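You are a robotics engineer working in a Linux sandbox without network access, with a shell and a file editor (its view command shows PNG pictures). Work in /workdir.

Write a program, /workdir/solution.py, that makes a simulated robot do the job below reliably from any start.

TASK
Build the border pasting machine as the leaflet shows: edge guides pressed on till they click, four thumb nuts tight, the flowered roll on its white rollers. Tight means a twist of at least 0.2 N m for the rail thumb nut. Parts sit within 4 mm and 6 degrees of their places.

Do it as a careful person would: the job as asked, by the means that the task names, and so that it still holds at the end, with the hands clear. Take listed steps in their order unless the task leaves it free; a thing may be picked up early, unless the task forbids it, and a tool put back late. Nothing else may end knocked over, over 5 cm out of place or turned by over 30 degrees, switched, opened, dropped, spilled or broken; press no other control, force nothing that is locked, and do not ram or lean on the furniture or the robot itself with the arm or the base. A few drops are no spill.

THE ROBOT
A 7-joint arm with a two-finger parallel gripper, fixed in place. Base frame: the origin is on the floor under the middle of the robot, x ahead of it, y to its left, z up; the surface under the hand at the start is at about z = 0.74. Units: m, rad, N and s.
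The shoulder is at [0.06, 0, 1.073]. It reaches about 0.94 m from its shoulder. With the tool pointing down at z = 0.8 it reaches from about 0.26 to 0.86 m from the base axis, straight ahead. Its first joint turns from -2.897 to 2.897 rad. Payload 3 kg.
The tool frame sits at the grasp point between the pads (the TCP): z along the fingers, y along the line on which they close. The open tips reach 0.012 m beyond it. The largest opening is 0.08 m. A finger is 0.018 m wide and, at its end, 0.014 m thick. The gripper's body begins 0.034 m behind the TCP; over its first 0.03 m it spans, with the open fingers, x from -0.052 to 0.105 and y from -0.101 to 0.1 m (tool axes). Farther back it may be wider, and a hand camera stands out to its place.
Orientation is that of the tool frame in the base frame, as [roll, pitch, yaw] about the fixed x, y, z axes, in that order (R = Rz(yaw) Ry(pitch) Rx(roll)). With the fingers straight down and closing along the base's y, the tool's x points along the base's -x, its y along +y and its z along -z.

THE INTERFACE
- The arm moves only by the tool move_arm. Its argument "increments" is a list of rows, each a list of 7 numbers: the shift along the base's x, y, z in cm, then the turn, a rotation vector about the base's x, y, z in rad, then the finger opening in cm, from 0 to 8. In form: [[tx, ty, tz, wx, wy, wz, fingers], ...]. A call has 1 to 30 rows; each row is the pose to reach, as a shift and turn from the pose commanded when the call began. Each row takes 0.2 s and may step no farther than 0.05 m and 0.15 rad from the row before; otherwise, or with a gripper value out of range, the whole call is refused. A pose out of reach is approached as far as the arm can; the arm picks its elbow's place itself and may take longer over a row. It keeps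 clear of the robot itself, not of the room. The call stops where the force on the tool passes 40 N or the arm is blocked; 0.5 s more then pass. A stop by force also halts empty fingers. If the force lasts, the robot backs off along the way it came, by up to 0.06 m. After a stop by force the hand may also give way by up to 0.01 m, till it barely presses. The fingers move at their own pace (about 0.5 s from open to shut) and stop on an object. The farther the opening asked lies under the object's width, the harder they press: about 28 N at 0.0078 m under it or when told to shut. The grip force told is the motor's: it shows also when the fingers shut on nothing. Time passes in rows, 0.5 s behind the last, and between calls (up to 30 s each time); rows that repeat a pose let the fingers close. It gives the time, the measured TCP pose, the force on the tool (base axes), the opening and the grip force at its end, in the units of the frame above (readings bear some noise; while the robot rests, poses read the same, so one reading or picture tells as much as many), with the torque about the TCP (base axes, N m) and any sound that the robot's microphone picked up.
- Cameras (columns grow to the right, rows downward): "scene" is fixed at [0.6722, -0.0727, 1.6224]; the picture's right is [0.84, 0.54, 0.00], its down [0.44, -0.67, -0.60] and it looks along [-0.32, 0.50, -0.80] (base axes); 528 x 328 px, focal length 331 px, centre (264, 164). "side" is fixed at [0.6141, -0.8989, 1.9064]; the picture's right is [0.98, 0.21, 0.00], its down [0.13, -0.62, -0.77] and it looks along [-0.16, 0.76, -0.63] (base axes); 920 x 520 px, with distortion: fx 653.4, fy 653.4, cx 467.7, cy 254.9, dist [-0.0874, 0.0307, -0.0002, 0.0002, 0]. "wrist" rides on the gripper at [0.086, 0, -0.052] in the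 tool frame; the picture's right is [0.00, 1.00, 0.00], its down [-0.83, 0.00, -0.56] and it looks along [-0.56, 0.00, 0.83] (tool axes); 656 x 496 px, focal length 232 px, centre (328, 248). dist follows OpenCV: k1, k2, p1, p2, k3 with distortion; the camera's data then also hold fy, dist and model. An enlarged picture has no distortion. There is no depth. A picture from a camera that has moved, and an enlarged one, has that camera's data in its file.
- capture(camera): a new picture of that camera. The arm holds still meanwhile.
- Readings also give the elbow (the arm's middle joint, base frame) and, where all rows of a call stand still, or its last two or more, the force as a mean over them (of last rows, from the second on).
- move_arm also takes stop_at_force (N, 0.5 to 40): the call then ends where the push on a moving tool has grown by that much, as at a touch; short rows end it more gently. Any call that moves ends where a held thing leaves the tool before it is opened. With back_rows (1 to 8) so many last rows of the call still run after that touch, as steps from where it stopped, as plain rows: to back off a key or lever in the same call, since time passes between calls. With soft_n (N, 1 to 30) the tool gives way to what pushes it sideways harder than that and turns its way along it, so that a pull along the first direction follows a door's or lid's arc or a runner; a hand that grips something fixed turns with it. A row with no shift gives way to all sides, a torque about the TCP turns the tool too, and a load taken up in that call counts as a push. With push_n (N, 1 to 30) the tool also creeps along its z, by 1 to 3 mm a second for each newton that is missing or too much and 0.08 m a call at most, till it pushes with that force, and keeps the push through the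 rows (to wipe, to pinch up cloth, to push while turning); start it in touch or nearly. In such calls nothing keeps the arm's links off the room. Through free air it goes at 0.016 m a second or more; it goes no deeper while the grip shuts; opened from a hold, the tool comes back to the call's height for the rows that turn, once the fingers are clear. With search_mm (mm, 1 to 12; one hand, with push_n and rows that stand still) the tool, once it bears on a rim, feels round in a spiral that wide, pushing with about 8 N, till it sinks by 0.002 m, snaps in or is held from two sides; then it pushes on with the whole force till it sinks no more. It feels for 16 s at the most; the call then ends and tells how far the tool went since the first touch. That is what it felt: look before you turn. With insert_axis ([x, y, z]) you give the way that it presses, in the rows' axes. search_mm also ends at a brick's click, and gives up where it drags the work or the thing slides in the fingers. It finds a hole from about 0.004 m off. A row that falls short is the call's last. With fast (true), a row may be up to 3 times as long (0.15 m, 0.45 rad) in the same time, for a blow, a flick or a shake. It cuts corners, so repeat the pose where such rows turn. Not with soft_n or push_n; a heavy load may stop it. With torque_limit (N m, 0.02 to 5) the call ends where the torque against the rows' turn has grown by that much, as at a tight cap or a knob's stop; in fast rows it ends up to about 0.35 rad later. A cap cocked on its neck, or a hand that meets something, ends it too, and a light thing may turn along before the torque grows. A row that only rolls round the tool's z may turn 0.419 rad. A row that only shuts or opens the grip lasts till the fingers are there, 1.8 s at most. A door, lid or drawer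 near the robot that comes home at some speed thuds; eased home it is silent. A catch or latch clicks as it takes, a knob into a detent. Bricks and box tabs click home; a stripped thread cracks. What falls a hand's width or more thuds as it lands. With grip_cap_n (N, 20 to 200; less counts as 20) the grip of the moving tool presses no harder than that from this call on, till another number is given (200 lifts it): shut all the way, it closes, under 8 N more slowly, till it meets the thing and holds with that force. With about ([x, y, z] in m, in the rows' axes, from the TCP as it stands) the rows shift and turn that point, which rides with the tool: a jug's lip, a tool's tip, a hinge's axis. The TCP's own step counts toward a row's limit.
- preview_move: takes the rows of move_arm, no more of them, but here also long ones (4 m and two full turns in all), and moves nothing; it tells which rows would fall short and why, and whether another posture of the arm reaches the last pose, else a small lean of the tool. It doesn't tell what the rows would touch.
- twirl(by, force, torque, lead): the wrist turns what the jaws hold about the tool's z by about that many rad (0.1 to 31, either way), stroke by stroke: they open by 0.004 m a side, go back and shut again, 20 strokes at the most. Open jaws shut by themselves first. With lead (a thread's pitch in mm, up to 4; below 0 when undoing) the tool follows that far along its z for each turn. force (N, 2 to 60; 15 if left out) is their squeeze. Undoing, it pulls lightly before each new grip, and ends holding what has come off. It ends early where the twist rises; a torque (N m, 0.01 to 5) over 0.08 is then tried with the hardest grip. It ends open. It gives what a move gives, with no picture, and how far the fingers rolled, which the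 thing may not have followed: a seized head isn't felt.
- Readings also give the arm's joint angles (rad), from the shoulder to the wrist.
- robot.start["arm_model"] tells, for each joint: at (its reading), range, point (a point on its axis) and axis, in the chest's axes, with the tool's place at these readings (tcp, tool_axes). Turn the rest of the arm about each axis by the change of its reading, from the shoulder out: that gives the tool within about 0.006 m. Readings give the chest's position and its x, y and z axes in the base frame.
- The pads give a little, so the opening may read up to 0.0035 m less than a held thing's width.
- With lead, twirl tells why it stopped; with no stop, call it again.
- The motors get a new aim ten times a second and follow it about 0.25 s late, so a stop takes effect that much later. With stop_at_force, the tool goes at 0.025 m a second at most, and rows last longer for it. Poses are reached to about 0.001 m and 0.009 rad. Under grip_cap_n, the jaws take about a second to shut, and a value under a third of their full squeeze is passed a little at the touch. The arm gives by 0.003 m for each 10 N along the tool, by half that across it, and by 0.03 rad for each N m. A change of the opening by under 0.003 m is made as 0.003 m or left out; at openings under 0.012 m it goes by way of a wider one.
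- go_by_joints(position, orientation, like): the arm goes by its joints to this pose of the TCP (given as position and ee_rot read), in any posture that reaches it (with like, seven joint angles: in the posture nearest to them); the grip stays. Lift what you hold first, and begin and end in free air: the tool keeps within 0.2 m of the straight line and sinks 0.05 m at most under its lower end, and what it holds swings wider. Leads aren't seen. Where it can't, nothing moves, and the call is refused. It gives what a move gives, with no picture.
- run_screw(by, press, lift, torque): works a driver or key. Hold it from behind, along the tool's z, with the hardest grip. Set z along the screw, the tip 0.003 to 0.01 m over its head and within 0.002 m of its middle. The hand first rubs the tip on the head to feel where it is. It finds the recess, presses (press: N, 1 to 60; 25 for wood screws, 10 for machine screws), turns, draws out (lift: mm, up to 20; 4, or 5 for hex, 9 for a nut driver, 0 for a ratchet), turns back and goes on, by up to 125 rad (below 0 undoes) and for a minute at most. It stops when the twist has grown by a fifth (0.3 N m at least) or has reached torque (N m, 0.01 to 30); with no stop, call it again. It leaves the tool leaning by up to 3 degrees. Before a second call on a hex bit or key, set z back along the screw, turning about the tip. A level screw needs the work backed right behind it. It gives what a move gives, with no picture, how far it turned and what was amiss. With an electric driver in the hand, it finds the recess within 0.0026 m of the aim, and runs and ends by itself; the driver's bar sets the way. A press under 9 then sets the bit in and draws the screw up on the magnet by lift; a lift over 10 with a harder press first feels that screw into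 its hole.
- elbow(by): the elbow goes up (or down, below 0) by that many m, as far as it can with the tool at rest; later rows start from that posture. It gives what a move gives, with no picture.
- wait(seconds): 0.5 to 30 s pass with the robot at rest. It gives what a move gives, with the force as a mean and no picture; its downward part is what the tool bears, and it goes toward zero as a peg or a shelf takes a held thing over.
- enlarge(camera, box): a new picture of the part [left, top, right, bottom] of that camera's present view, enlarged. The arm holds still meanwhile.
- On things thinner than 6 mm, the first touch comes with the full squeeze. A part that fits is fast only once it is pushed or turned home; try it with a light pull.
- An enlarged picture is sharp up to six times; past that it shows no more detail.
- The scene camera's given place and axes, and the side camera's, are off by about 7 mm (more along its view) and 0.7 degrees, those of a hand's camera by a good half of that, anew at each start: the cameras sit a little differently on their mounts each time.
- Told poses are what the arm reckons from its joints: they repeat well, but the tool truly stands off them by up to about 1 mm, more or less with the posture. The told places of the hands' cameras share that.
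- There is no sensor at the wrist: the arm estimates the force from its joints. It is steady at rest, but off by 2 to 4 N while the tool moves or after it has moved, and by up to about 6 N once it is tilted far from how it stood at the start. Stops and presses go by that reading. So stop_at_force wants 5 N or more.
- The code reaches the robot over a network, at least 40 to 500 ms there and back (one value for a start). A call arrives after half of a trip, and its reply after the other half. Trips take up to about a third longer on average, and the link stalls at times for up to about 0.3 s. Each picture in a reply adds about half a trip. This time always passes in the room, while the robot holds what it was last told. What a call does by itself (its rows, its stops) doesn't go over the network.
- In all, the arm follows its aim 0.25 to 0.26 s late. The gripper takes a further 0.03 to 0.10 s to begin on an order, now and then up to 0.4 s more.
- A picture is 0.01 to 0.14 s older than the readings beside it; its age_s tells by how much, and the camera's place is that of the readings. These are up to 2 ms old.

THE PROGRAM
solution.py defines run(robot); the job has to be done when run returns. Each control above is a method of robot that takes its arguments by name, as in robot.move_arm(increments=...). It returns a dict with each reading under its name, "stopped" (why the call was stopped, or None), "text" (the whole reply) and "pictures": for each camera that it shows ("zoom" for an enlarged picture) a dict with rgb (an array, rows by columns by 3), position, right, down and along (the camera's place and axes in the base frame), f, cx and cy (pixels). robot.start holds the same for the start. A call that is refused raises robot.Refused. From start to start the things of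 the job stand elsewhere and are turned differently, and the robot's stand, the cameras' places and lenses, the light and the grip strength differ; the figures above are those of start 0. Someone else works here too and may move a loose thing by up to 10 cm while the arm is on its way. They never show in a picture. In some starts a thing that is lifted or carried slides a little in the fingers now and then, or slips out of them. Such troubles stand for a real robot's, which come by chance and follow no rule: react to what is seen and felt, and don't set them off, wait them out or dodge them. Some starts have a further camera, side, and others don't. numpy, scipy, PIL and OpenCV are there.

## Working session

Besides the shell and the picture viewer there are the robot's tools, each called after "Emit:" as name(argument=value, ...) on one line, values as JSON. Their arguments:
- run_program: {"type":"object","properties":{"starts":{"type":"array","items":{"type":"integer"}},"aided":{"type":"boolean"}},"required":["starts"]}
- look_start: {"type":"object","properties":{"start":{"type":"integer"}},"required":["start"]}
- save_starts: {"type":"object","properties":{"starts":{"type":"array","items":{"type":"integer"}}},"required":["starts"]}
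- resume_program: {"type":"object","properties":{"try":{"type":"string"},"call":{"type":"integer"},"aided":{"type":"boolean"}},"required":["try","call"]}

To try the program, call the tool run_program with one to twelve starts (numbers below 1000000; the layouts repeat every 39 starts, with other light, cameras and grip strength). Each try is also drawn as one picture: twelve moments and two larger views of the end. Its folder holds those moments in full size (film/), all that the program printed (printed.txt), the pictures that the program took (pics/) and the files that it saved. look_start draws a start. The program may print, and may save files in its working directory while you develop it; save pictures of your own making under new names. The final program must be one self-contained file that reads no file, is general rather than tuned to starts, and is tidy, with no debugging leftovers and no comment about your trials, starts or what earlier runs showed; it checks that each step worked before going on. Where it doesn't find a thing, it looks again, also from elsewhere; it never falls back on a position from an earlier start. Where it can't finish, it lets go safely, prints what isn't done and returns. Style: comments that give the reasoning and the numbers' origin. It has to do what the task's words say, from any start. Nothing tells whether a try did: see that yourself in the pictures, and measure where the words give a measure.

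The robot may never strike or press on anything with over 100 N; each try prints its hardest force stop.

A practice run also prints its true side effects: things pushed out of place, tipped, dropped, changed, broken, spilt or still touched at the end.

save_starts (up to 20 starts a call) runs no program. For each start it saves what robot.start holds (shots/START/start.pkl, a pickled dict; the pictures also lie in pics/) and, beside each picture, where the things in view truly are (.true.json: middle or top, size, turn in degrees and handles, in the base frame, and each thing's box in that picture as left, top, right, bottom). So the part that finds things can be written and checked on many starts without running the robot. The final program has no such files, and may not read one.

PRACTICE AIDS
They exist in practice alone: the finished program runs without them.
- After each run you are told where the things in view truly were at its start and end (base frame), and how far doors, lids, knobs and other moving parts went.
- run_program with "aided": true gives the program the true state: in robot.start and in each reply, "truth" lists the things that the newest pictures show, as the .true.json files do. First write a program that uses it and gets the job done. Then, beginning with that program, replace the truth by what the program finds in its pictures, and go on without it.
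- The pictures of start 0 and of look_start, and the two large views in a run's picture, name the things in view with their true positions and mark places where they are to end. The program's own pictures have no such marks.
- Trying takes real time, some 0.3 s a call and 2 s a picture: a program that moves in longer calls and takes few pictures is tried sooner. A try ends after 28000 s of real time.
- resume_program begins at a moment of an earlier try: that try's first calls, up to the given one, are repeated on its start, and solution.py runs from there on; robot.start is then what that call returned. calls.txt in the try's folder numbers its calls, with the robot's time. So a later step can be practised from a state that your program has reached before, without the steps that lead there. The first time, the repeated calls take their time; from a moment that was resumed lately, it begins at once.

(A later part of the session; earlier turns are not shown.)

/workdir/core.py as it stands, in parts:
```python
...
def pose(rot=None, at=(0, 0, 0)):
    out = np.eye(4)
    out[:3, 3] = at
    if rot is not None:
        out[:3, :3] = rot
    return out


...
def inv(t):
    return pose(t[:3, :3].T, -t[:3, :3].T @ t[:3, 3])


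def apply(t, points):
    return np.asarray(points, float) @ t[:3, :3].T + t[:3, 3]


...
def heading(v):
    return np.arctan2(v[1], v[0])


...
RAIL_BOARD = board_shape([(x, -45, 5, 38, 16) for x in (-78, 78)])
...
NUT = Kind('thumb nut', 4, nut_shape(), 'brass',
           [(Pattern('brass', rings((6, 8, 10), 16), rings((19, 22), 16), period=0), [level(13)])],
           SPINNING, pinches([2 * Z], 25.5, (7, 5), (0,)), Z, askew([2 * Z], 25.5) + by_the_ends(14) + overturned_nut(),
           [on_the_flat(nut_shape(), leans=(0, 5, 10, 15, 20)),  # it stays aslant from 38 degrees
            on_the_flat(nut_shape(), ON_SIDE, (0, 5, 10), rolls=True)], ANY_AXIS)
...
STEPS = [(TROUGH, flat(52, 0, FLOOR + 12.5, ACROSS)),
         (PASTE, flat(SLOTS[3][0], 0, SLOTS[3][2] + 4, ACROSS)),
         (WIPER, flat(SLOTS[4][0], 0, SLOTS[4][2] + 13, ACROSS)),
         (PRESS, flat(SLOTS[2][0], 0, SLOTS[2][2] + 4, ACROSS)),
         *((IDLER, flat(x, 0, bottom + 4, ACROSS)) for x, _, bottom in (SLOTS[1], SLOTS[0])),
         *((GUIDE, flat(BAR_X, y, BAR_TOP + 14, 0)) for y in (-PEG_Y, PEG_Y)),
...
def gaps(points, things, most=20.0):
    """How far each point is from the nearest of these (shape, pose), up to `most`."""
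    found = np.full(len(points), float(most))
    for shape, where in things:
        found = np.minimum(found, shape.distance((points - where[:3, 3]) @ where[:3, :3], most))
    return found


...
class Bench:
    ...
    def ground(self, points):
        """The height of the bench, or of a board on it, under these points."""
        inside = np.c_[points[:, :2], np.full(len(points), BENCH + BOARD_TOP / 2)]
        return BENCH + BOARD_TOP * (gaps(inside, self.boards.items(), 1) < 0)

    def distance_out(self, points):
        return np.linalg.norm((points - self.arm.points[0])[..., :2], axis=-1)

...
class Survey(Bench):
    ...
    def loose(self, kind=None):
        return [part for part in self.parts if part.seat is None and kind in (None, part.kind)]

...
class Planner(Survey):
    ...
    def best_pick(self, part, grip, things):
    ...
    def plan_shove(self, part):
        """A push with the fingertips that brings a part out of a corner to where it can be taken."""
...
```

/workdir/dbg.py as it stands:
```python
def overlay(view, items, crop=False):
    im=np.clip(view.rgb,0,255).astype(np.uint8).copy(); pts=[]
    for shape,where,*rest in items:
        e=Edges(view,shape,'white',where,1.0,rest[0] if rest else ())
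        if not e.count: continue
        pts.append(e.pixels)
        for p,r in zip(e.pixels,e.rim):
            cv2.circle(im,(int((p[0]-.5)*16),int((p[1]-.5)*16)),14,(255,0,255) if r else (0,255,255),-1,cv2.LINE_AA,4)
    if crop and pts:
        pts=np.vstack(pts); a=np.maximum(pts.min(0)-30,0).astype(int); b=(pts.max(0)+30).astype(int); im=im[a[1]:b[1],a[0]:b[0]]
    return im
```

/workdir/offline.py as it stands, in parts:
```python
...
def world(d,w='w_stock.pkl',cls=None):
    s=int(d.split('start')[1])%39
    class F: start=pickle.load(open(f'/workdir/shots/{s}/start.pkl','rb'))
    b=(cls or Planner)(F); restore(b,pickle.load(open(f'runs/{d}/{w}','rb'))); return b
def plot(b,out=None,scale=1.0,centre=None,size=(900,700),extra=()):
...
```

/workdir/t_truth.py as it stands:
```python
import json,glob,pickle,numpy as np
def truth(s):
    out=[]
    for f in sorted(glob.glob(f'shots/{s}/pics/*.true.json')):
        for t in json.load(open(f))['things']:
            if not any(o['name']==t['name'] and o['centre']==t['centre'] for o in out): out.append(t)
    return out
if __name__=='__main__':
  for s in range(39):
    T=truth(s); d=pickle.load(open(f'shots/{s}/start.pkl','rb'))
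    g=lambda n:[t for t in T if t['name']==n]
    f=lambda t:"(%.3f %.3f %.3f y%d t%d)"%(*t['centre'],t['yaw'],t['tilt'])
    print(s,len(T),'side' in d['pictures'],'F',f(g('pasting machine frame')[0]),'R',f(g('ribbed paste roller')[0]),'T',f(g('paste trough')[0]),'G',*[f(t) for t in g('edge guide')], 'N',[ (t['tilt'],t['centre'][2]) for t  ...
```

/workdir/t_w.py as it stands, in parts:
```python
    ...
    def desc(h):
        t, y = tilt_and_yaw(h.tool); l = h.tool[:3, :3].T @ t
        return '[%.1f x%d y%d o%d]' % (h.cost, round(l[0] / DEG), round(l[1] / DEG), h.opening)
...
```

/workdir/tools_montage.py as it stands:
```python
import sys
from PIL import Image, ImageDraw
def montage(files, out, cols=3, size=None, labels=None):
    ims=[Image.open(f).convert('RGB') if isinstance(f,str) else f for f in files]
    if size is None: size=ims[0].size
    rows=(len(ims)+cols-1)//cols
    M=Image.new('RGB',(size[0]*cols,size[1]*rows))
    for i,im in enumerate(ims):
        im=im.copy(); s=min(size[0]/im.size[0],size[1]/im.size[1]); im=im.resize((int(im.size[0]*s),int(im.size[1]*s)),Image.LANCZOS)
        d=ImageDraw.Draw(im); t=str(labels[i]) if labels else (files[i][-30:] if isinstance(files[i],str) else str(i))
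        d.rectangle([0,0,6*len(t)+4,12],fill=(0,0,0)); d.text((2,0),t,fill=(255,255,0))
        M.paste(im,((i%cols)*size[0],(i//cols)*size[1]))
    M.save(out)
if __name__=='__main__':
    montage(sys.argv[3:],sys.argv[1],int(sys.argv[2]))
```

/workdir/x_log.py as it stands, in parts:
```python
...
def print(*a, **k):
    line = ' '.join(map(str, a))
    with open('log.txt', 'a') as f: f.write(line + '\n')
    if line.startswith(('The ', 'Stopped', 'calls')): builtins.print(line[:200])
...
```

```bash
cd /workdir && sed -n '/== step 11/,/== step 14/p' runs/041_start231/log.txt | grep -v -E "twirl|tighten|grip pic|board" | cut -c1-200
```

```text
== step 11 thumb nut from call 702
thumb nut g1.0 [0.3 x0 y0 o37] [0.0 x0 y0 o33] seat daring 0.0 call 702 1s at [620.0, 152.0, 755.0]
   fit check_part brass pic705 n=1 q=0.72 d=[0.6, -0.7, 0.1] r=[0.0, -0.0, -0.0]
   fit check_part brass pic708 n=2 q=0.78 d=[0.5, -0.6, 0.3] r=[-0.0, 0.0, 0.0]
   #717 move_arm rows=21 {} t=1534 z=798.7 F=[0.1, -1.3, 0.3] w=16.2 q3=-0.45 stopped in row 3: the held thing left the tool; the commanded pose is now the measured one 
thumb nut: the arm was held up on its way (stopped in row 3: the held thing left the tool; the commanded pose is now the measured one)
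   fit recognise brass pic725 n=2 q=0.79 d=[0.0, 0.0, -0.1] r=[0.1, 0.1, 5.3]
thumb nut g1.0 [0.3 x0 y0 o37] [0.0 x0 y0 o33] seat daring 0.0 call 725 1s at [621.0, 151.0, 755.0]
   fit check_part brass pic728 n=1 q=0.72 d=[0.2, -0.4, -0.0] r=[0.0, -0.0, -0.0]
   fit check_part brass pic731 n=2 q=0.77 d=[0.1, -0.3, 0.4] r=[-0.0, 0.0, 0.0]
   fit fit_frame green pic742 n=1 q=0.83 d=[-0.1, -1.0, -0.0] r=[0.0, 0.1, 0.0]
   fit fit_frame green pic745 n=2 q=0.82 d=[0.1, -0.6, 0.0] r=[0.1, 0.1, -0.1]
   #749 move_arm rows=15 {'stop_at_force': 7.0} t=1589 z=844.6 F=[0.4, -1.6, -0.3] w=24.8 q3=-0.35 stopped in row 13: the force on the tool changed by as much as was asked; the commanded po 
   lowered [-0.1, -0.3, 6.2] F [0.4, -1.6, -0.3]
   fit fit_frame green pic799 n=2 q=0.90 d=[-0.1, -0.3, -0.1] r=[0.0, 0.0, -0.1]
   fit check_seat brass pic799 n=2 q=0.85 d=[0.1, -0.0, -1.1] r=[0.2, -0.2, 0.0]
== step 12 thumb nut from call 799
thumb nut g1.0 [1.2 x0 y10 o37] [0.0 x0 y10 o33] halt0 daring 0.0 call 799 2s at [445.0, 88.0, 755.0]
   fit check_part brass pic802 n=1 q=0.57 d=[0.2, -0.3, -0.9] r=[-0.0, 0.0, -0.0]
   fit check_part brass pic805 n=2 q=0.67 d=[0.3, -0.4, 0.3] r=[-0.0, -0.0, -0.0]
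   lowered [-0.1, -0.1, 0.4] F [-0.8, -1.6, -0.8]
   fit recognise brass pic826 n=2 q=0.76 d=[0.0, 0.0, -0.0] r=[0.3, -0.1, 5.5]
thumb nut g1.0 [0.0 x0 y0 o37] [0.0 x0 y0 o33] seat daring 0.0 call 826 0s at [603.0, 176.0, 755.0]
   fit check_part brass pic829 n=1 q=0.68 d=[0.2, -0.0, -0.5] r=[-0.0, -0.0, -0.0]
   fit check_part brass pic832 n=2 q=0.78 d=[0.1, -0.0, -0.2] r=[-0.0, 0.0, -0.0]
   fit fit_frame green pic843 n=1 q=0.73 d=[1.3, -0.5, -0.0] r=[-0.0, -0.0, -0.0]
   fit fit_frame green pic846 n=2 q=0.75 d=[1.0, -0.4, -0.0] r=[-0.0, -0.0, 0.1]
   #850 move_arm rows=15 {'stop_at_force': 7.0} t=1941 z=844.4 F=[-0.1, -1.2, 0.8] w=25.1 q3=0.08 stopped in row 13: the force on the tool changed by as much as was asked; the commanded po 
   lowered [-0.1, 0.3, 5.9] F [-0.1, -1.2, 0.8]
   fit fit_frame green pic899 n=2 q=0.81 d=[-0.2, -0.2, -0.0] r=[-0.0, -0.0, -0.2]
   fit check_seat brass pic899 n=2 q=0.89 d=[0.0, 0.5, -0.9] r=[-0.3, -0.1, -0.0]
== step 13 thumb nut from call 899
thumb nut: no thumb nut was found that the fingers can get at
thumb nut: no thumb nut was found that the fingers can get at
thumb nut: no thumb nut was found that the fingers can get at
   fit recognise brass pic929 n=2 q=0.78 d=[-0.0, 0.0, -0.0] r=[9.8, 8.0, -13.6]
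   fit recognise white pic935 n=2 q=0.94 d=[-0.0, -0.0, 0.0] r=[0.4, 0.4, -0.0]
thumb nut g2.0 [4.5 x-14 y18 o30] [1.8 x0 y55 o33] halt0 daring 0.8 call 935 4s at [336.0, 193.0, 751.0]
   fit check_part brass pic939 n=1 q=0.79 d=[-0.2, 0.1, 0.6] r=[0.2, 0.2, 0.3]
   fit check_part brass pic942 n=2 q=0.78 d=[-0.3, 0.2, 0.3] r=[0.1, 0.4, 0.4]
   lowered [-0.1, 0.4, 0.2] F [-0.4, -1.2, 2.3]
   fit recognise brass pic963 n=2 q=0.77 d=[-0.1, 0.0, 0.1] r=[0.3, 0.2, 8.8]
thumb nut g1.0 [0.1 x0 y0 o37] [0.0 x0 y0 o33] seat daring 0.0 call 963 1s at [532.0, 331.0, 755.0]
   fit check_part brass pic966 n=1 q=0.71 d=[0.3, -0.3, -0.5] r=[0.0, -0.0, -0.0]
   fit check_part brass pic969 n=2 q=0.77 d=[0.2, -0.3, 0.2] r=[-0.0, 0.0, 0.0]
   fit fit_frame green pic980 n=1 q=0.86 d=[0.6, -0.2, -0.1] r=[-0.0, -0.0, 0.1]
   fit fit_frame green pic983 n=2 q=0.83 d=[0.6, -0.2, -0.2] r=[-0.0, -0.0, 0.0]
   #987 move_arm rows=15 {'stop_at_force': 7.0} t=2369 z=845.2 F=[0.0, -1.2, 2.8] w=24.8 q3=-0.13 stopped in row 13: the force on the tool changed by as much as was asked; the commanded po 
   lowered [-0.5, 0.0, 5.9] F [0.0, -1.2, 2.8]
   fit fit_frame green pic1036 n=2 q=0.86 d=[-0.6, -0.4, -0.0] r=[-0.0, -0.0, 0.3]
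   fit check_seat brass pic1036 n=2 q=0.87 d=[-0.1, 0.4, -0.9] r=[-0.0, 0.2, 0.0]
== step 14 flowered roll from call 1036
```

```bash
cd /workdir && timeout 100 python runview.py 041_start117 428 433 436 440
```

```text
(no output)
```

```bash
cd /workdir && cat offline.py; cat t_192.py; cat src/20*.py
```

```text
from runview import *
exec(open('x_log.py').read().split('_fit = fit')[0]); del print; exec('def desc'+open('x_log.py').read().split('def desc')[1].split('_check_grip =')[0])
def world(d,w='w_stock.pkl',cls=None):
    s=int(d.split('start')[1])%39
    class F: start=pickle.load(open(f'/workdir/shots/{s}/start.pkl','rb'))
    b=(cls or Planner)(F); restore(b,pickle.load(open(f'runs/{d}/{w}','rb'))); return b
def plot(b,out=None,scale=1.0,centre=None,size=(900,700),extra=()):
    im=np.full((size[1],size[0],3),255,np.uint8); c=b.frame[:2,3] if centre is None else np.array(centre[:2])
    P=lambda p:np.int32((np.asarray(p)[...,:2]-c)*[scale,-scale]+np.array(size)/2)
    for sh,w in b.things()[1:]+list(extra):
        for cs,_ in sh.solids: cv2.polylines(im,[cv2.convexHull(P(apply(w,cs)))],True,(0,0,0) if sh is not FRAME else (0,128,0),1)
    for p in b.parts:
        if p.kind.axis is Z: cv2.line(im,P(p.pose[:3,3]),P(apply(p.pose,25*Z)),(255,0,0),1)
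    cv2.circle(im,P([60,0]),6,(0,0,255),-1)
    if out: Image.fromarray(im).save(out)
    return im
def boards_over(R,b,n):
    if n not in R.files: n=min(R.files,key=lambda k:abs(k-n))
    v=R(n); im=R.raw(n).copy()
    for sh,w in b.boards.items():
        for cs,_ in sh.solids:
            top=apply(w,cs[cs[:,2]>1][[0,1,3,2]])
            seg=np.vstack([np.linspace(top[i],top[(i+1)%4],60) for i in range(4)]); seg=seg[v.depth(seg)>20]
            for p in v.project(seg):
                if abs(p).max()<3000: cv2.circle(im,(int(p[0]),int(p[1])),1,(255,0,255),-1)
    return im
from offline import *
import time
b=world('039_start192','w_end.pkl',Job); p=b.loose(NUT)[0]; print(p.pose.round(2)); seat=STEPS[13][1]
things=b.things(p)
for b.daring in (0,1.6):
    ok=[(g,b.best_pick(p,g,things)) for g in NUT.grips+NUT.turning_grips]
    print(b.daring,'picks',[(round(np.degrees(np.arctan2(g.tool[0,2],-g.tool[2,2]))),round(g.width),desc(h)) for g,h in ok if h][:14])
b.daring=0
for h in NUT.halts:
    t=time.time(); m=b.best_move(p,NUT.grips+NUT.turning_grips,h.stances,b.open_spots(p,h),{}); print('halt',h.rolls,m and (desc(m.pick),desc(m.put),m.grip.width),time.time()-t)
    if m and h.rolls:
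        was=p.pose; p.pose=NUT.squared(m.place@h.rest); p.laid_by=m.put.tool; print(p.pose.round(2))
        m.onward=b.plan(p,seat,1); print('onward',m.onward and (desc(m.onward.pick),desc(m.onward.put),m.onward.grip.width)); p.pose=was; p.laid_by=None
        if m.onward: print('turn',b.turn_about(p,m) is not None)
t=time.time(); p,m=b.choose(NUT,seat); print('choose',b.daring,desc(m.pick),desc(m.put),m.grip.tool[:3,3].round(1),m.place[:3,3].round(),(m.place@m.stance)[:3,2].round(2),time.time()-t)
o=m.onward; print(desc(o.pick),desc(o.put),o.grip.width,o.grip.tool[:3,3].round(1),(o.place@o.stance)[:3,2].round(2))
tips=apply(m.pick.tool,[(9,0,12),(-9,0,12)])-p.pose[:3,3]; print(tips.round(1))
rng=np.random.default_rng(0)
for k in range(5):
    for _ in range(100):
        xy=apply(b.top[0],np.r_[rng.uniform(-1,1,2)*(b.top[1]-60),0]); z=b.ground(xy[None])[0]
        w=pose(spin(X*np.pi),(xy[0],xy[1],z+7))
        if gaps(apply(w,NUT.skin)+0.5*Z,b.things(p)).min()>0 and 300<b.distance_out(xy)<750: break
    p.pose=w; t=time.time()
    try: q,m=b.choose(NUT,seat); print(xy.round(),z,b.daring,m.grip is not None,desc(m.pick),desc(m.put),round(time.time()-t))
    except Trouble as e: print(xy.round(),e,round(time.time()-t))


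# ---------------------------------------------------------------- pictures

class View:
    """A picture with its camera's pose (x right, y down, z along the view)."""

    def __init__(self, picture, balance=(1, 1, 1)):
        axes = np.column_stack([picture['right'], picture['down'], picture['along']])
        self.told = pose(Rotation.from_matrix(axes).as_matrix(), np.asarray(picture['position']) * 1000)
        self.camera = self.told
        self.f, self.centre = picture['f'], np.array([picture['cx'], picture['cy']])
        self.rgb = cv2.GaussianBlur(picture['rgb'].astype(np.float32), (0, 0), 0.8)
        self.size = np.array(self.rgb.shape[1::-1])
        self.screens = []  # (shape, pose) of the hand, which hides what lies behind it
        self.tint(balance)

    def tint(self, gain):
        """Balance the colours, and undo the camera's own exposure where it shows enough bench."""
        self.rgb *= np.float32(gain)
        rgb = self.rgb[::4, ::4] + 1
        bench = np.all(np.abs(rgb / rgb[..., 1:2] - BENCH_RGB / BENCH_RGB[1]) < 0.05, axis=2)
        if bench.mean() > 0.1:
            self.rgb *= np.float32(np.clip(BENCH_RGB[1] / np.median(rgb[bench][:, 1]), 0.75, 1.4))
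        self.maps = {}

    @property
    def eye(self):
        return self.camera[:3, 3]

    def depth(self, points):
        return (points - self.eye) @ self.camera[:3, 2]

    def project(self, points):
        local = apply(inv(self.camera), points)
        return self.centre + self.f * local[..., :2] / np.maximum(local[..., 2:], 1.0)

    def shows(self, points, border=0):
        pixels = self.project(points)
        return np.all((pixels > border) & (pixels < self.size - border), axis=-1)

    def ray(self, pixels):
        pixels = (np.asarray(pixels, float) - self.centre) / self.f
        return unit(np.concatenate([pixels, np.ones_like(pixels[..., :1])], -1) @ self.camera[:3, :3].T)

    def at_height(self, pixels, z):
        rays = self.ray(pixels)
        return self.eye + rays * (z - self.eye[2]) / np.minimum(rays[..., 2:], -1e-3)

    @staticmethod
    def sample(image, pixels, outside=0):
        grid = (pixels - 0.5).astype(np.float32)  # a pixel's middle lies at its index plus a half
        return cv2.remap(image, grid[..., 0], grid[..., 1], cv2.INTER_LINEAR,
                         borderValue=(outside,) * 3)

    def likeness(self, colour):
        if colour not in self.maps:
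            self.maps[colour] = colour_likeness(self.rgb, colour)
        return self.maps[colour]

    def uncovered(self, others=()):
        """For each pixel, whether it shows the bench's level past the hand and these things."""
        if others or 'uncovered' not in self.maps:
            pixels = np.dstack(np.meshgrid(*(np.arange(2, side, 4) for side in self.size)))
            points = self.at_height(pixels, BENCH + 14).reshape(-1, 3)
            hidden = self.ray(pixels)[..., 2].ravel() > -0.3  # too shallow to tell a place
            for shape, where in [*self.screens, *others]:
                hidden |= shape.hides(apply(inv(where), self.eye), apply(inv(where), points),
                                      9.0 if shape is LEAFLET else 1.5)  # its place is known least well
            self.maps['uncovered'] = cv2.resize(np.float32(~hidden).reshape(pixels.shape[:2]), tuple(self.size))
        return self.maps['uncovered']


class Edges:
    """The edges of a posed shape in one view, with the picture's contrast across each of them."""

    STEPS = np.arange(-14, 15)

    def __init__(self, view, shape, colour, where, reach, others):
        eye = apply(inv(where), view.eye)
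        points, tangents, outward = shape.outline(eye)
        world = apply(where, points)
        pixels = view.project(world)
        along = (view.project(apply(where, points + 0.1 * tangents)) - pixels) * 10
        # One sample in every five pixels: closer ones tell nothing new.
        walked = np.cumsum(np.minimum(np.linalg.norm(along, axis=1) * shape.spacing / 5, 1))
        keep = np.flatnonzero((np.diff(walked // 1, prepend=-1) > 0) & view.shows(world, 4))
        keep = keep[~shape.hides(eye, points[keep], -0.2)]
        for other, its_pose in [*view.screens, *others]:
            back = inv(its_pose)
            keep = keep[~other.hides(apply(back, view.eye), apply(back, world[keep]), 0.3)]
        self.count = len(keep)
        if not self.count:
            return
        self.world, pixels, along = world[keep], pixels[keep], unit(along[keep])
        self.samples = np.stack([points, tangents, outward])[:, keep]
        across = along[:, ::-1] * (1, -1)
        # Pixels moved across the edge for each mm that the point moves along the base axes.
        pull = np.stack([((view.project(self.world + 0.1 * axis) - pixels) * across).sum(1) * 10
                         for axis in (X, Y, Z)], axis=1)
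        side = (pull @ where[:3, :3] * outward[keep]).sum(1)
        flip = np.where(side < 0, -1, 1)[:, None]
        across, self.pull = across * flip, pull * flip
        self.rim = np.abs(side) > 1e-6
        self.scale = np.linalg.norm(self.pull, axis=1)
        self.pixels, self.across = pixels, across
        self.stride = np.maximum(self.scale * reach / 12, 0.5)
        offsets = self.stride[:, None] * self.STEPS
        track = pixels[:, None] + offsets[..., None] * across[:, None]
        track = np.clip(track, 2.5, view.size - 2.5)
        profile = sum(view.sample(view.rgb, track + k * along[:, None]) for k in (-1.5, 0, 1.5)) / 3
        self.contrast = np.linalg.norm(np.gradient(profile, axis=1), axis=2)
        self.contrast /= np.minimum(self.stride, 1.5)[:, None]
        self.strength = self.contrast ** 2 / (1 + self.contrast / 12)  # keen edges mustn't outshout
        # An outline has the thing's colour on its inner side, and seldom on its outer side.
        gap = (np.maximum(self.stride, 3)[:, None] * across)[:, None]
        self.inner, outer = (view.sample(view.likeness(colour), track + k * gap) for k in (-1, 1))
        self.strength *= np.where(self.rim[:, None], (0.1 + self.inner) * (1.3 - outer), 0.6)

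    def match(self, moved, spread):
        """Offsets (px) and weights of the edges near where the samples now lie."""
        offsets = self.stride[:, None] * self.STEPS
        width = np.maximum(spread * self.scale, 1.2)
        near = np.exp(-0.5 * ((offsets - moved[:, None]) / width[:, None]) ** 2)
        peak = self.strength >= ndimage.maximum_filter1d(self.strength, 3, axis=1)
        best = np.clip((self.strength * peak * near).argmax(1), 1, len(self.STEPS) - 2)
        rows = np.arange(self.count)
        left, top, right = (self.contrast[rows, best + k] for k in (-1, 0, 1))
        vertex = np.clip(0.5 * (right - left) / np.maximum(2 * top - left - right, 1e-3), -1, 1)
        found = (self.strength * peak * near)[rows, best]
        return offsets[rows, best] + vertex * self.stride, found / (found + 4), width


class Imprint(Shape):
    """The clear edges of a posed shape, just where one picture shows them. Later pictures from
    the same side are compared with it, free of the errors of the model and of the camera's mount."""

    def __init__(self, view, shape, colour, where):
        super().__init__(spacing=np.inf)  # its samples are thinned out already
        edges = Edges(view, shape, colour, where, 1.0, ())
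        offset, weight, width = edges.match(np.zeros(edges.count), 0.35)
        edges.samples[0] += edges.pull @ where[:3, :3] * (offset / edges.scale ** 2)[:, None]
        self.samples = edges.samples[:, (weight > 0.6) & (np.abs(offset) < width)]

    def outline(self, eye):
        return self.samples


def fit(shape, colour, where, views, reach=4.0, shift=30.0, turn=1.0, others=(), prior=None,
        axes=np.eye(3), slack=0.7):
    """The pose at which the shape's edges lie on the pictures' edges, and how well they do (0..1).

    The search narrows from `reach` mm. `shift` and `turn` tell how far, along and about the
    `axes`, the pose is believed to lie from `prior` (from `where` if there is none). Each view
    may be off by `slack` on its own, as the arm truly stands off its told poses."""
    prior = where if prior is None else prior
    both = np.kron(np.eye(2), axes)
    belief = np.eye(6 + 3 * len(views)) / slack ** 2
    belief[:6, :6] = both / np.r_[np.ones(3) * shift, np.ones(3) * turn] ** 2 @ both.T
    offs = np.zeros((len(views), 3))
    for span in [reach * k for k in (1, 0.7, 0.45, 0.25) if reach * k > 1] + [1.0, 0.6]:
        seen = []
        for view, off, own in zip(views, offs, np.eye(len(views))):
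            edges = Edges(view, shape, colour, shifted(where, off), span, others)
            if edges.count:
                seen.append((edges, np.c_[edges.pull, np.cross(edges.world - where[:3, 3], edges.pull),
                                          np.kron(own, edges.pull)]))
        if not seen:
            return where, 0.0
        step, stray = np.zeros(len(belief)), np.r_[difference(where, prior), offs.ravel()]
        for spread in span * np.array([0.7, 0.5, 0.35, 0.25]):
            normal, push = belief.copy(), -belief @ stray
            for edges, slope in seen:
                offset, weight, width = edges.match(slope @ step, spread)
                weight = weight / (width ** 2 + (offset - slope @ step) ** 2)
                normal += slope.T @ (slope * weight[:, None])
                push += slope.T @ (offset * weight)
            step = np.linalg.solve(normal, push)
        where, offs = nudged(where, step[:6]), offs + step[6:].reshape(-1, 3)
    hits = []
    for edges, slope in seen:
        offset, weight, width = edges.match(slope @ step, 0.35)
        hits.append(weight * (np.abs(offset - slope @ step) < width))
    hits = np.concatenate(hits)
    return where, float(hits.sum() / (len(hits) + 10))  # a few samples alone prove little
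```

View /workdir/v/m.png

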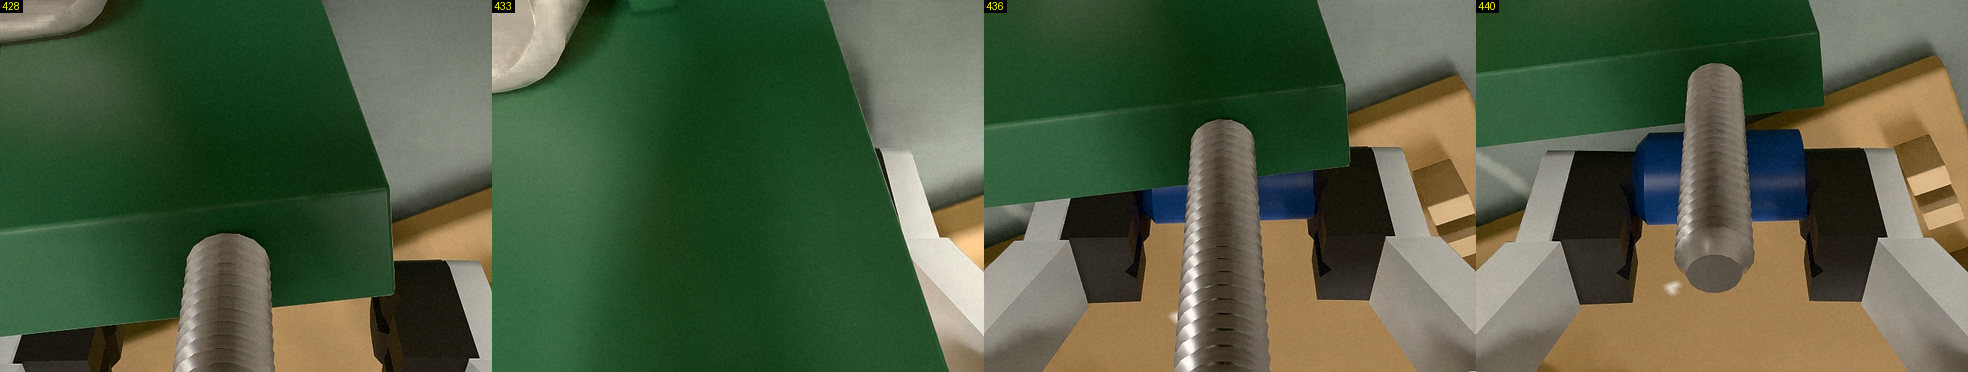

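```bash
cd /workdir && cp -r src src_bak10 && cat > t_231.py <<'E'
from offline import *
import time
b=world('041_start231','w_13.pkl',Job); p=b.loose(NUT)[0]; print(p.pose.round(2), 'r',b.distance_out(p.pose[:3,3]), 'ground', b.ground(p.pose[None,:3,3])); seat=STEPS[13][1]
plot(b,'v/m.png',2.0,p.pose[:3,3])
things=b.things(p)
for b.daring in (0,0.8,1.6):
    ok=[(g,b.best_pick(p,g,things)) for g in NUT.grips+NUT.turning_grips]
    print(b.daring,'picks',[(round(np.degrees(np.arctan2(g.tool[0,2],-g.tool[2,2]))),round(g.width),desc(h)) for g,h in ok if h][:14])
for b.daring in (0,1.6):
    t=time.time(); s=b.plan_shove(p); print('shove',b.daring,s and desc(s[1].pick),time.time()-t)
b2=world('039_start192','w_stock.pkl',Job)
for q in b2.loose(NUT): print(q.pose[:3,2].round(2),q.pose[:3,3].round(1))
E
timeout 500 python -u t_231.py; cat src/30*.py | sed -n 1,175p
```

```text
[[-4.8000e-01  7.2000e-01 -5.1000e-01  3.3625e+02]
 [-4.9000e-01 -7.0000e-01 -5.2000e-01  1.9296e+02]
 [-7.3000e-01 -0.0000e+00  6.9000e-01  7.5106e+02]
 [ 0.0000e+00  0.0000e+00  0.0000e+00  1.0000e+00]] r 336.96510897429124 ground [740.]
0 picks []
0.8 picks []
1.6 picks []
shove 0 None 0.010955810546875
shove 1.6 None 0.010834217071533203
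[0. 0. 1.] [463.5 305.6 755.5]
[0. 0. 1.] [445.4  88.1 755.3]
[-0. -0.  1.] [621.  152.  755.3]
[-0.51 -0.52  0.69] [337.  193.6 751.2]


# ---------------------------------------------------------------- the hand and the arm
# The hand's outline was measured in pictures of it; it agrees with the sizes that are given.


def fingers_shape(opening):
    shape = Shape()
    levels = [(9, 14.5, TIP), (9, 14.5, -6), (10.5, 25.5, -24), (10.5, 25.5, -34)]  # x, thickness, z
    for side, part in itertools.product((-1, 1), (levels[:2], levels[1:])):
        shape.solid([(x * k, side * (opening / 2 + y), z)
                     for x, thickness, z in part for k in (-1, 1) for y in (0, thickness)])
    return shape


def slab(outline, half):
    return [(x, y, -behind) for x, behind in outline for y in (-half, half)]


PALM = Shape().solid(slab([(-17, 34), (17, 34), (28, 95), (28, 110), (-28, 110), (-28, 95)], 101))
FITTINGS = (Shape().solid(slab([(96, 50), (110, 70), (90, 83), (76, 63)], 12))   # camera
            .solid(slab([(28, 90), (80, 68), (84, 78), (32, 100)], 8))           # its stalk
            .block((-52, -20), (-18, 18), (-82, -45))                            # plug
            .turned([(48, -260), (48, -110)]))                                   # wrist
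BODY_SKIN = np.vstack([PALM.skin(7.0), FITTINGS.skin(7.0)])
FINGER_SKIN = fingers_shape(20.0).skin(3.0)


@functools.cache
def hand_skin(opening):
    """Points on the hand, and the room that each must keep: the fingertips are placed to about a
    millimetre, while the body, which is known less well, swings with each error of angle."""
    fingers = FINGER_SKIN + np.outer(np.sign(FINGER_SKIN[:, 1]) * (opening - 20) / 2, Y)
    return (np.vstack([fingers, BODY_SKIN]),
            np.r_[np.where(fingers[:, 2] > -10, 1.0, 1.5), np.full(len(BODY_SKIN), 4.0)])


def tilt_and_yaw(tool):
    """The tool's lean from straight down (a rotation vector) and its camera side's heading."""
    lean = swing(-Z, tool[:3, 2])
    return Rotation.from_matrix(lean).as_rotvec(), heading(lean.T @ tool[:3, 0])


def leaning(tilt, yaw, at):
    return pose(spin(tilt) @ spin(Z * yaw) @ DOWN, at)


class Arm:
    """The robot's last readings, its reach and its moves."""

    def __init__(self, robot):
        self.robot, self.heard = robot, []
        self.note(robot.start)
        self.aim, self.opening = self.tool, 80.0  # what was commanded last; rows count from it
        model = robot.start['arm_model']
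        chest = pose(np.array(robot.start['chest axes']).T, np.array(robot.start['chest position']) * 1000)
        self.points = apply(chest, np.array(model['point']) * 1000)
        self.axes = unit(np.array(model['axis']) @ chest[:3, :3].T)
        self.zero, self.zero_tool = self.joints, self.tool
        self.limits = np.array(model['range']).T
        # Short of a stretched elbow and a straight or flipped wrist, where the arm can't be steered.
        self.limits[0, 3], self.limits[:, 4], self.limits[0, 5] = 0.55, (-1.47, 1.47), 0.1
        self.crosses = np.cross(np.eye(3), self.axes[:, None])

    def note(self, reply):
        self.tool = pose(Rotation.from_euler('xyz', reply['ee_rot']).as_matrix(),
                         np.array(reply['position']) * 1000)
        self.width = reply['gripper_width'] * 1000
        self.force, self.twist = np.array(reply['contact_force']), reply['moment'][2]
        self.joints = np.array(reply['joint angles'])
        self.stopped, self.text = reply['stopped'], reply['text']
        self.heard += [line for line in self.text.splitlines() if line.startswith('heard')]
        return reply

    def azimuth(self, point):
        return heading(point - self.points[0])

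    def chain(self, joints):
        """The joints' points and axes, and the tool's pose."""
        turns = (joints - self.zero)[:, None, None]
        turns = np.eye(3) + np.sin(turns) * self.crosses + (1 - np.cos(turns)) * self.crosses @ self.crosses
        moved, points, axes = np.eye(4), [], []
        for point, axis, turn in zip(self.points, self.axes, turns):
            points.append(apply(moved, point))
            axes.append(moved[:3, :3] @ axis)
            moved = moved @ pose(turn, point - turn @ point)
        return np.array(points), np.array(axes), moved @ self.zero_tool

    def posture(self, tool):
        """Joint angles for a pose with the elbow straight up, or None where it is out of reach."""
        azimuth = self.azimuth(tool[:3, 3] - 200 * tool[:3, 2])
        joints = np.array([azimuth, 0.4, 0, 1.7, 0, 1.0, wrap(azimuth - tilt_and_yaw(tool)[1] + np.pi)])
        scale, used = np.r_[1, 1, 1, 300, 300, 300], [0, 1, 3, 4, 5, 6]
        for _ in range(20):
            points, axes, reached = self.chain(joints)
            miss = difference(tool, reached) * scale
            if np.linalg.norm(miss) < 0.5:
                low, high = self.limits
                joints[6] = wrap(joints[6] - (low[6] + high[6]) / 2) + (low[6] + high[6]) / 2
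                return joints if np.all((joints > low) & (joints < high)) else None
            slope = (np.c_[np.cross(axes, reached[:3, 3] - points), axes] * scale)[used]
            step = np.linalg.solve(slope @ slope.T + 100 * np.eye(6), slope @ miss)
            joints[used] += step / max(1, np.abs(step).max() / 0.5)
        return None

    def forearm(self, joints):
        """Middles of balls of 85 mm radius that hold the forearm and the wrist."""
        points = self.chain(joints)[0]
        return points[3] + np.outer(np.linspace(0.2, 1, 5), points[4] - points[3])

    def sweep(self, start, end, roll, stride):
        """Poses from one to another, turning the way round that the last joint allows; it has to
        roll by about so much."""
        (tilt_a, yaw_a), (tilt_b, yaw_b) = tilt_and_yaw(start), tilt_and_yaw(end)
        turn = wrap(self.azimuth(end[:3, 3]) - self.azimuth(start[:3, 3])) - roll
        turn += wrap(yaw_b - yaw_a - turn)
        shift = end[:3, 3] - start[:3, 3]
        count = int(max(np.linalg.norm(shift) / stride, np.linalg.norm([*(tilt_b - tilt_a), turn]) / 0.1)) + 1
        return [leaning(tilt_a + k * (tilt_b - tilt_a), yaw_a + k * turn, start[:3, 3] + k * shift)
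                for k in np.linspace(0, 1, count + 1)]

    def follow(self, way, stride=30.0, turn=0.11, **options):
        """Go through poses, by `stride` and `turn` a row at most. Tells whether the arm got through."""
        rows = []
        for a, b in zip([self.aim, *way], way):
            step = difference(b, a)
            count = int(max(np.linalg.norm(step[:3]) / stride, np.linalg.norm(step[3:]) / turn)) + 1
            rows += [nudged(a, step * (k + 1) / count) for k in range(count)]
        while rows:
            # A turn is given from the call's start, so a call keeps well under a half turn.
            now = list(itertools.takewhile(lambda row: np.linalg.norm(difference(row, self.aim)[3:]) < 2.3, rows[:30]))
            if not self.send(now, **options):
                return False
            rows = rows[len(now):]
        return True

    def send(self, rows, **options):
        steps = [difference(row, self.aim) for row in rows]
        self.note(self.robot.move_arm(increments=[
            [float(v) for v in (*step[:3] / 10, *step[3:], self.opening / 10)] for step in steps], **options))
        giving = 0.5 * np.linalg.norm(self.force)  # a push holds the arm back by so many mm
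        through = not self.stopped and np.linalg.norm(difference(rows[-1], self.tool)[:3]) < 10 + giving
        self.aim = rows[-1] if through and 'push_n' not in options else self.tool
        return through

    def right_elbow(self, may_rise):
        """Many turns of the wrist let the elbow sink to one side. And as the upper arm passes the
        upright, the first and third joints can swing round against each other, up to their stops.
        They are turned back high over everything, since the tool strays and sinks by 50 meanwhile."""
        if abs(self.joints[2]) > 1:
            self.note(self.robot.elbow(by=0.3))
        if abs(self.joints[2]) > 1.5 and may_rise:
            azimuth = self.azimuth(self.tool[:3, 3])
            high = leaning(0 * Z, azimuth + np.pi, self.points[0] + 520 * toward(azimuth) + 20 * Z)
            self.follow([shifted(self.aim, (high - self.aim)[2, 3] * Z)])
            self.follow([pose(self.aim[:3, :3], high[:3, 3])])
            with contextlib.suppress(self.robot.Refused):  # then it works on as it stands
                self.note(self.robot.go_by_joints(
                    position=(high[:3, 3] / 1000).tolist(), like=self.posture(high).tolist(),
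                    orientation=Rotation.from_matrix(high[:3, :3]).as_euler('xyz').tolist()))
                self.aim = high

    def rest(self):
        """Let the free arm come to rest. Its joints stick, so that it stands off the commanded
        pose by up to 0.7 mm either way; only a larger gap shows that the aim is off."""
        self.note(self.robot.wait(seconds=0.5))
        gap, sticking = difference(self.tool, self.aim), np.repeat([0.7, 0.004], 3)
        self.aim = nudged(self.aim, gap - 0.8 * np.clip(gap, -sticking, sticking))

    def set_opening(self, opening):
        self.opening = float(np.clip(opening, 0, 80))
        self.send([self.aim] * 3)
```

View /workdir/v/m.png

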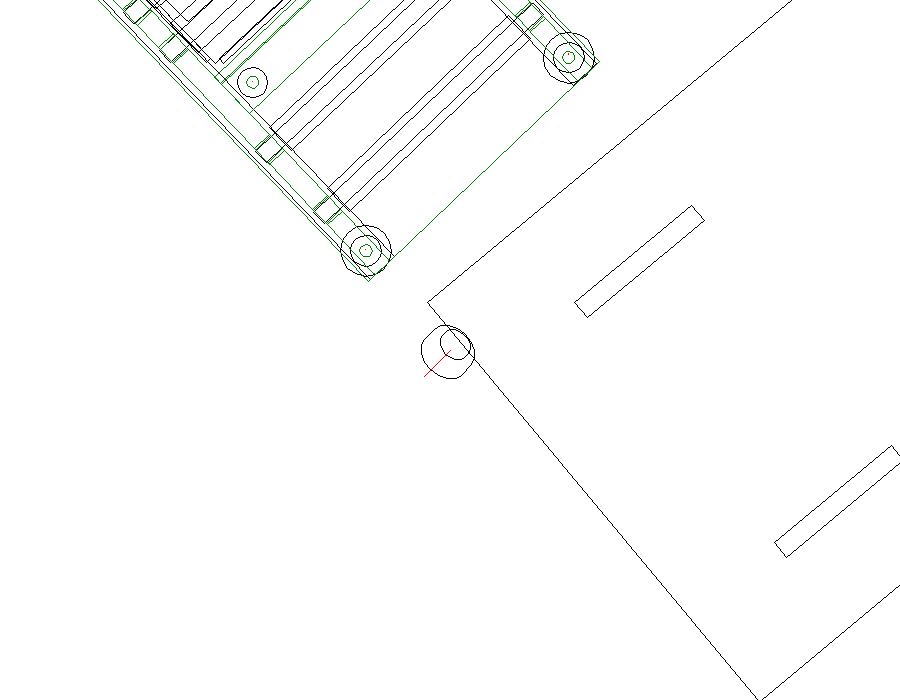

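```bash
cd /workdir && cat > t_231b.py <<'E'
from offline import *
for w in ('w_stock.pkl','w_13.pkl','w_14.pkl'):
    b=world('041_start231',w,Job); print(w,'top',b.top[0][:3,3].round(),np.degrees(heading(b.top[0][:3,0])).round(),b.top[1].round())
    for s,wh in b.boards.items(): print('  board',s is RAIL_BOARD,wh[:3,3].round(1),np.degrees(heading(wh[:3,0])).round(1))
    for p in b.loose(NUT):
        if b.distance_out(p.pose[:3,3])<360:
            print('  nut',p.pose[:3,3].round(1),p.pose[:3,2].round(2),'in top',apply(inv(b.top[0]),p.pose[:3,3]).round(), 'gap',gaps(apply(p.pose,NUT.skin),b.things(p)[1:]).min().round(1), 'low', apply(p.pose,NUT.skin)[:,2].min().round(1))
E
timeout 200 python -u t_231b.py; timeout 100 python runview.py 041_start231 926 929 939 942
```

```text
w_stock.pkl top [311. 614. 740.] 45.0 [324. 596.]
  board False [107.5 635.3 740. ] -46.7
  board True [518.3 206.1 740. ] -50.3
  nut [336.2 193.  751.1] [-0.51 -0.52  0.69] in top [-280. -315.   11.] gap 0.6 low 739.7
w_13.pkl top [311. 614. 740.] 45.0 [324. 596.]
  board False [108.4 633.  740. ] -46.8
  board True [515.6 206.1 740. ] -50.3
  nut [336.2 193.  751.1] [-0.51 -0.52  0.69] in top [-280. -315.   11.] gap 0.4 low 739.7
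w_14.pkl top [311. 614. 740.] 45.0 [324. 596.]
  board False [107.9 635.6 740. ] -46.7
  board True [516.5 205.1 740. ] -50.4
```

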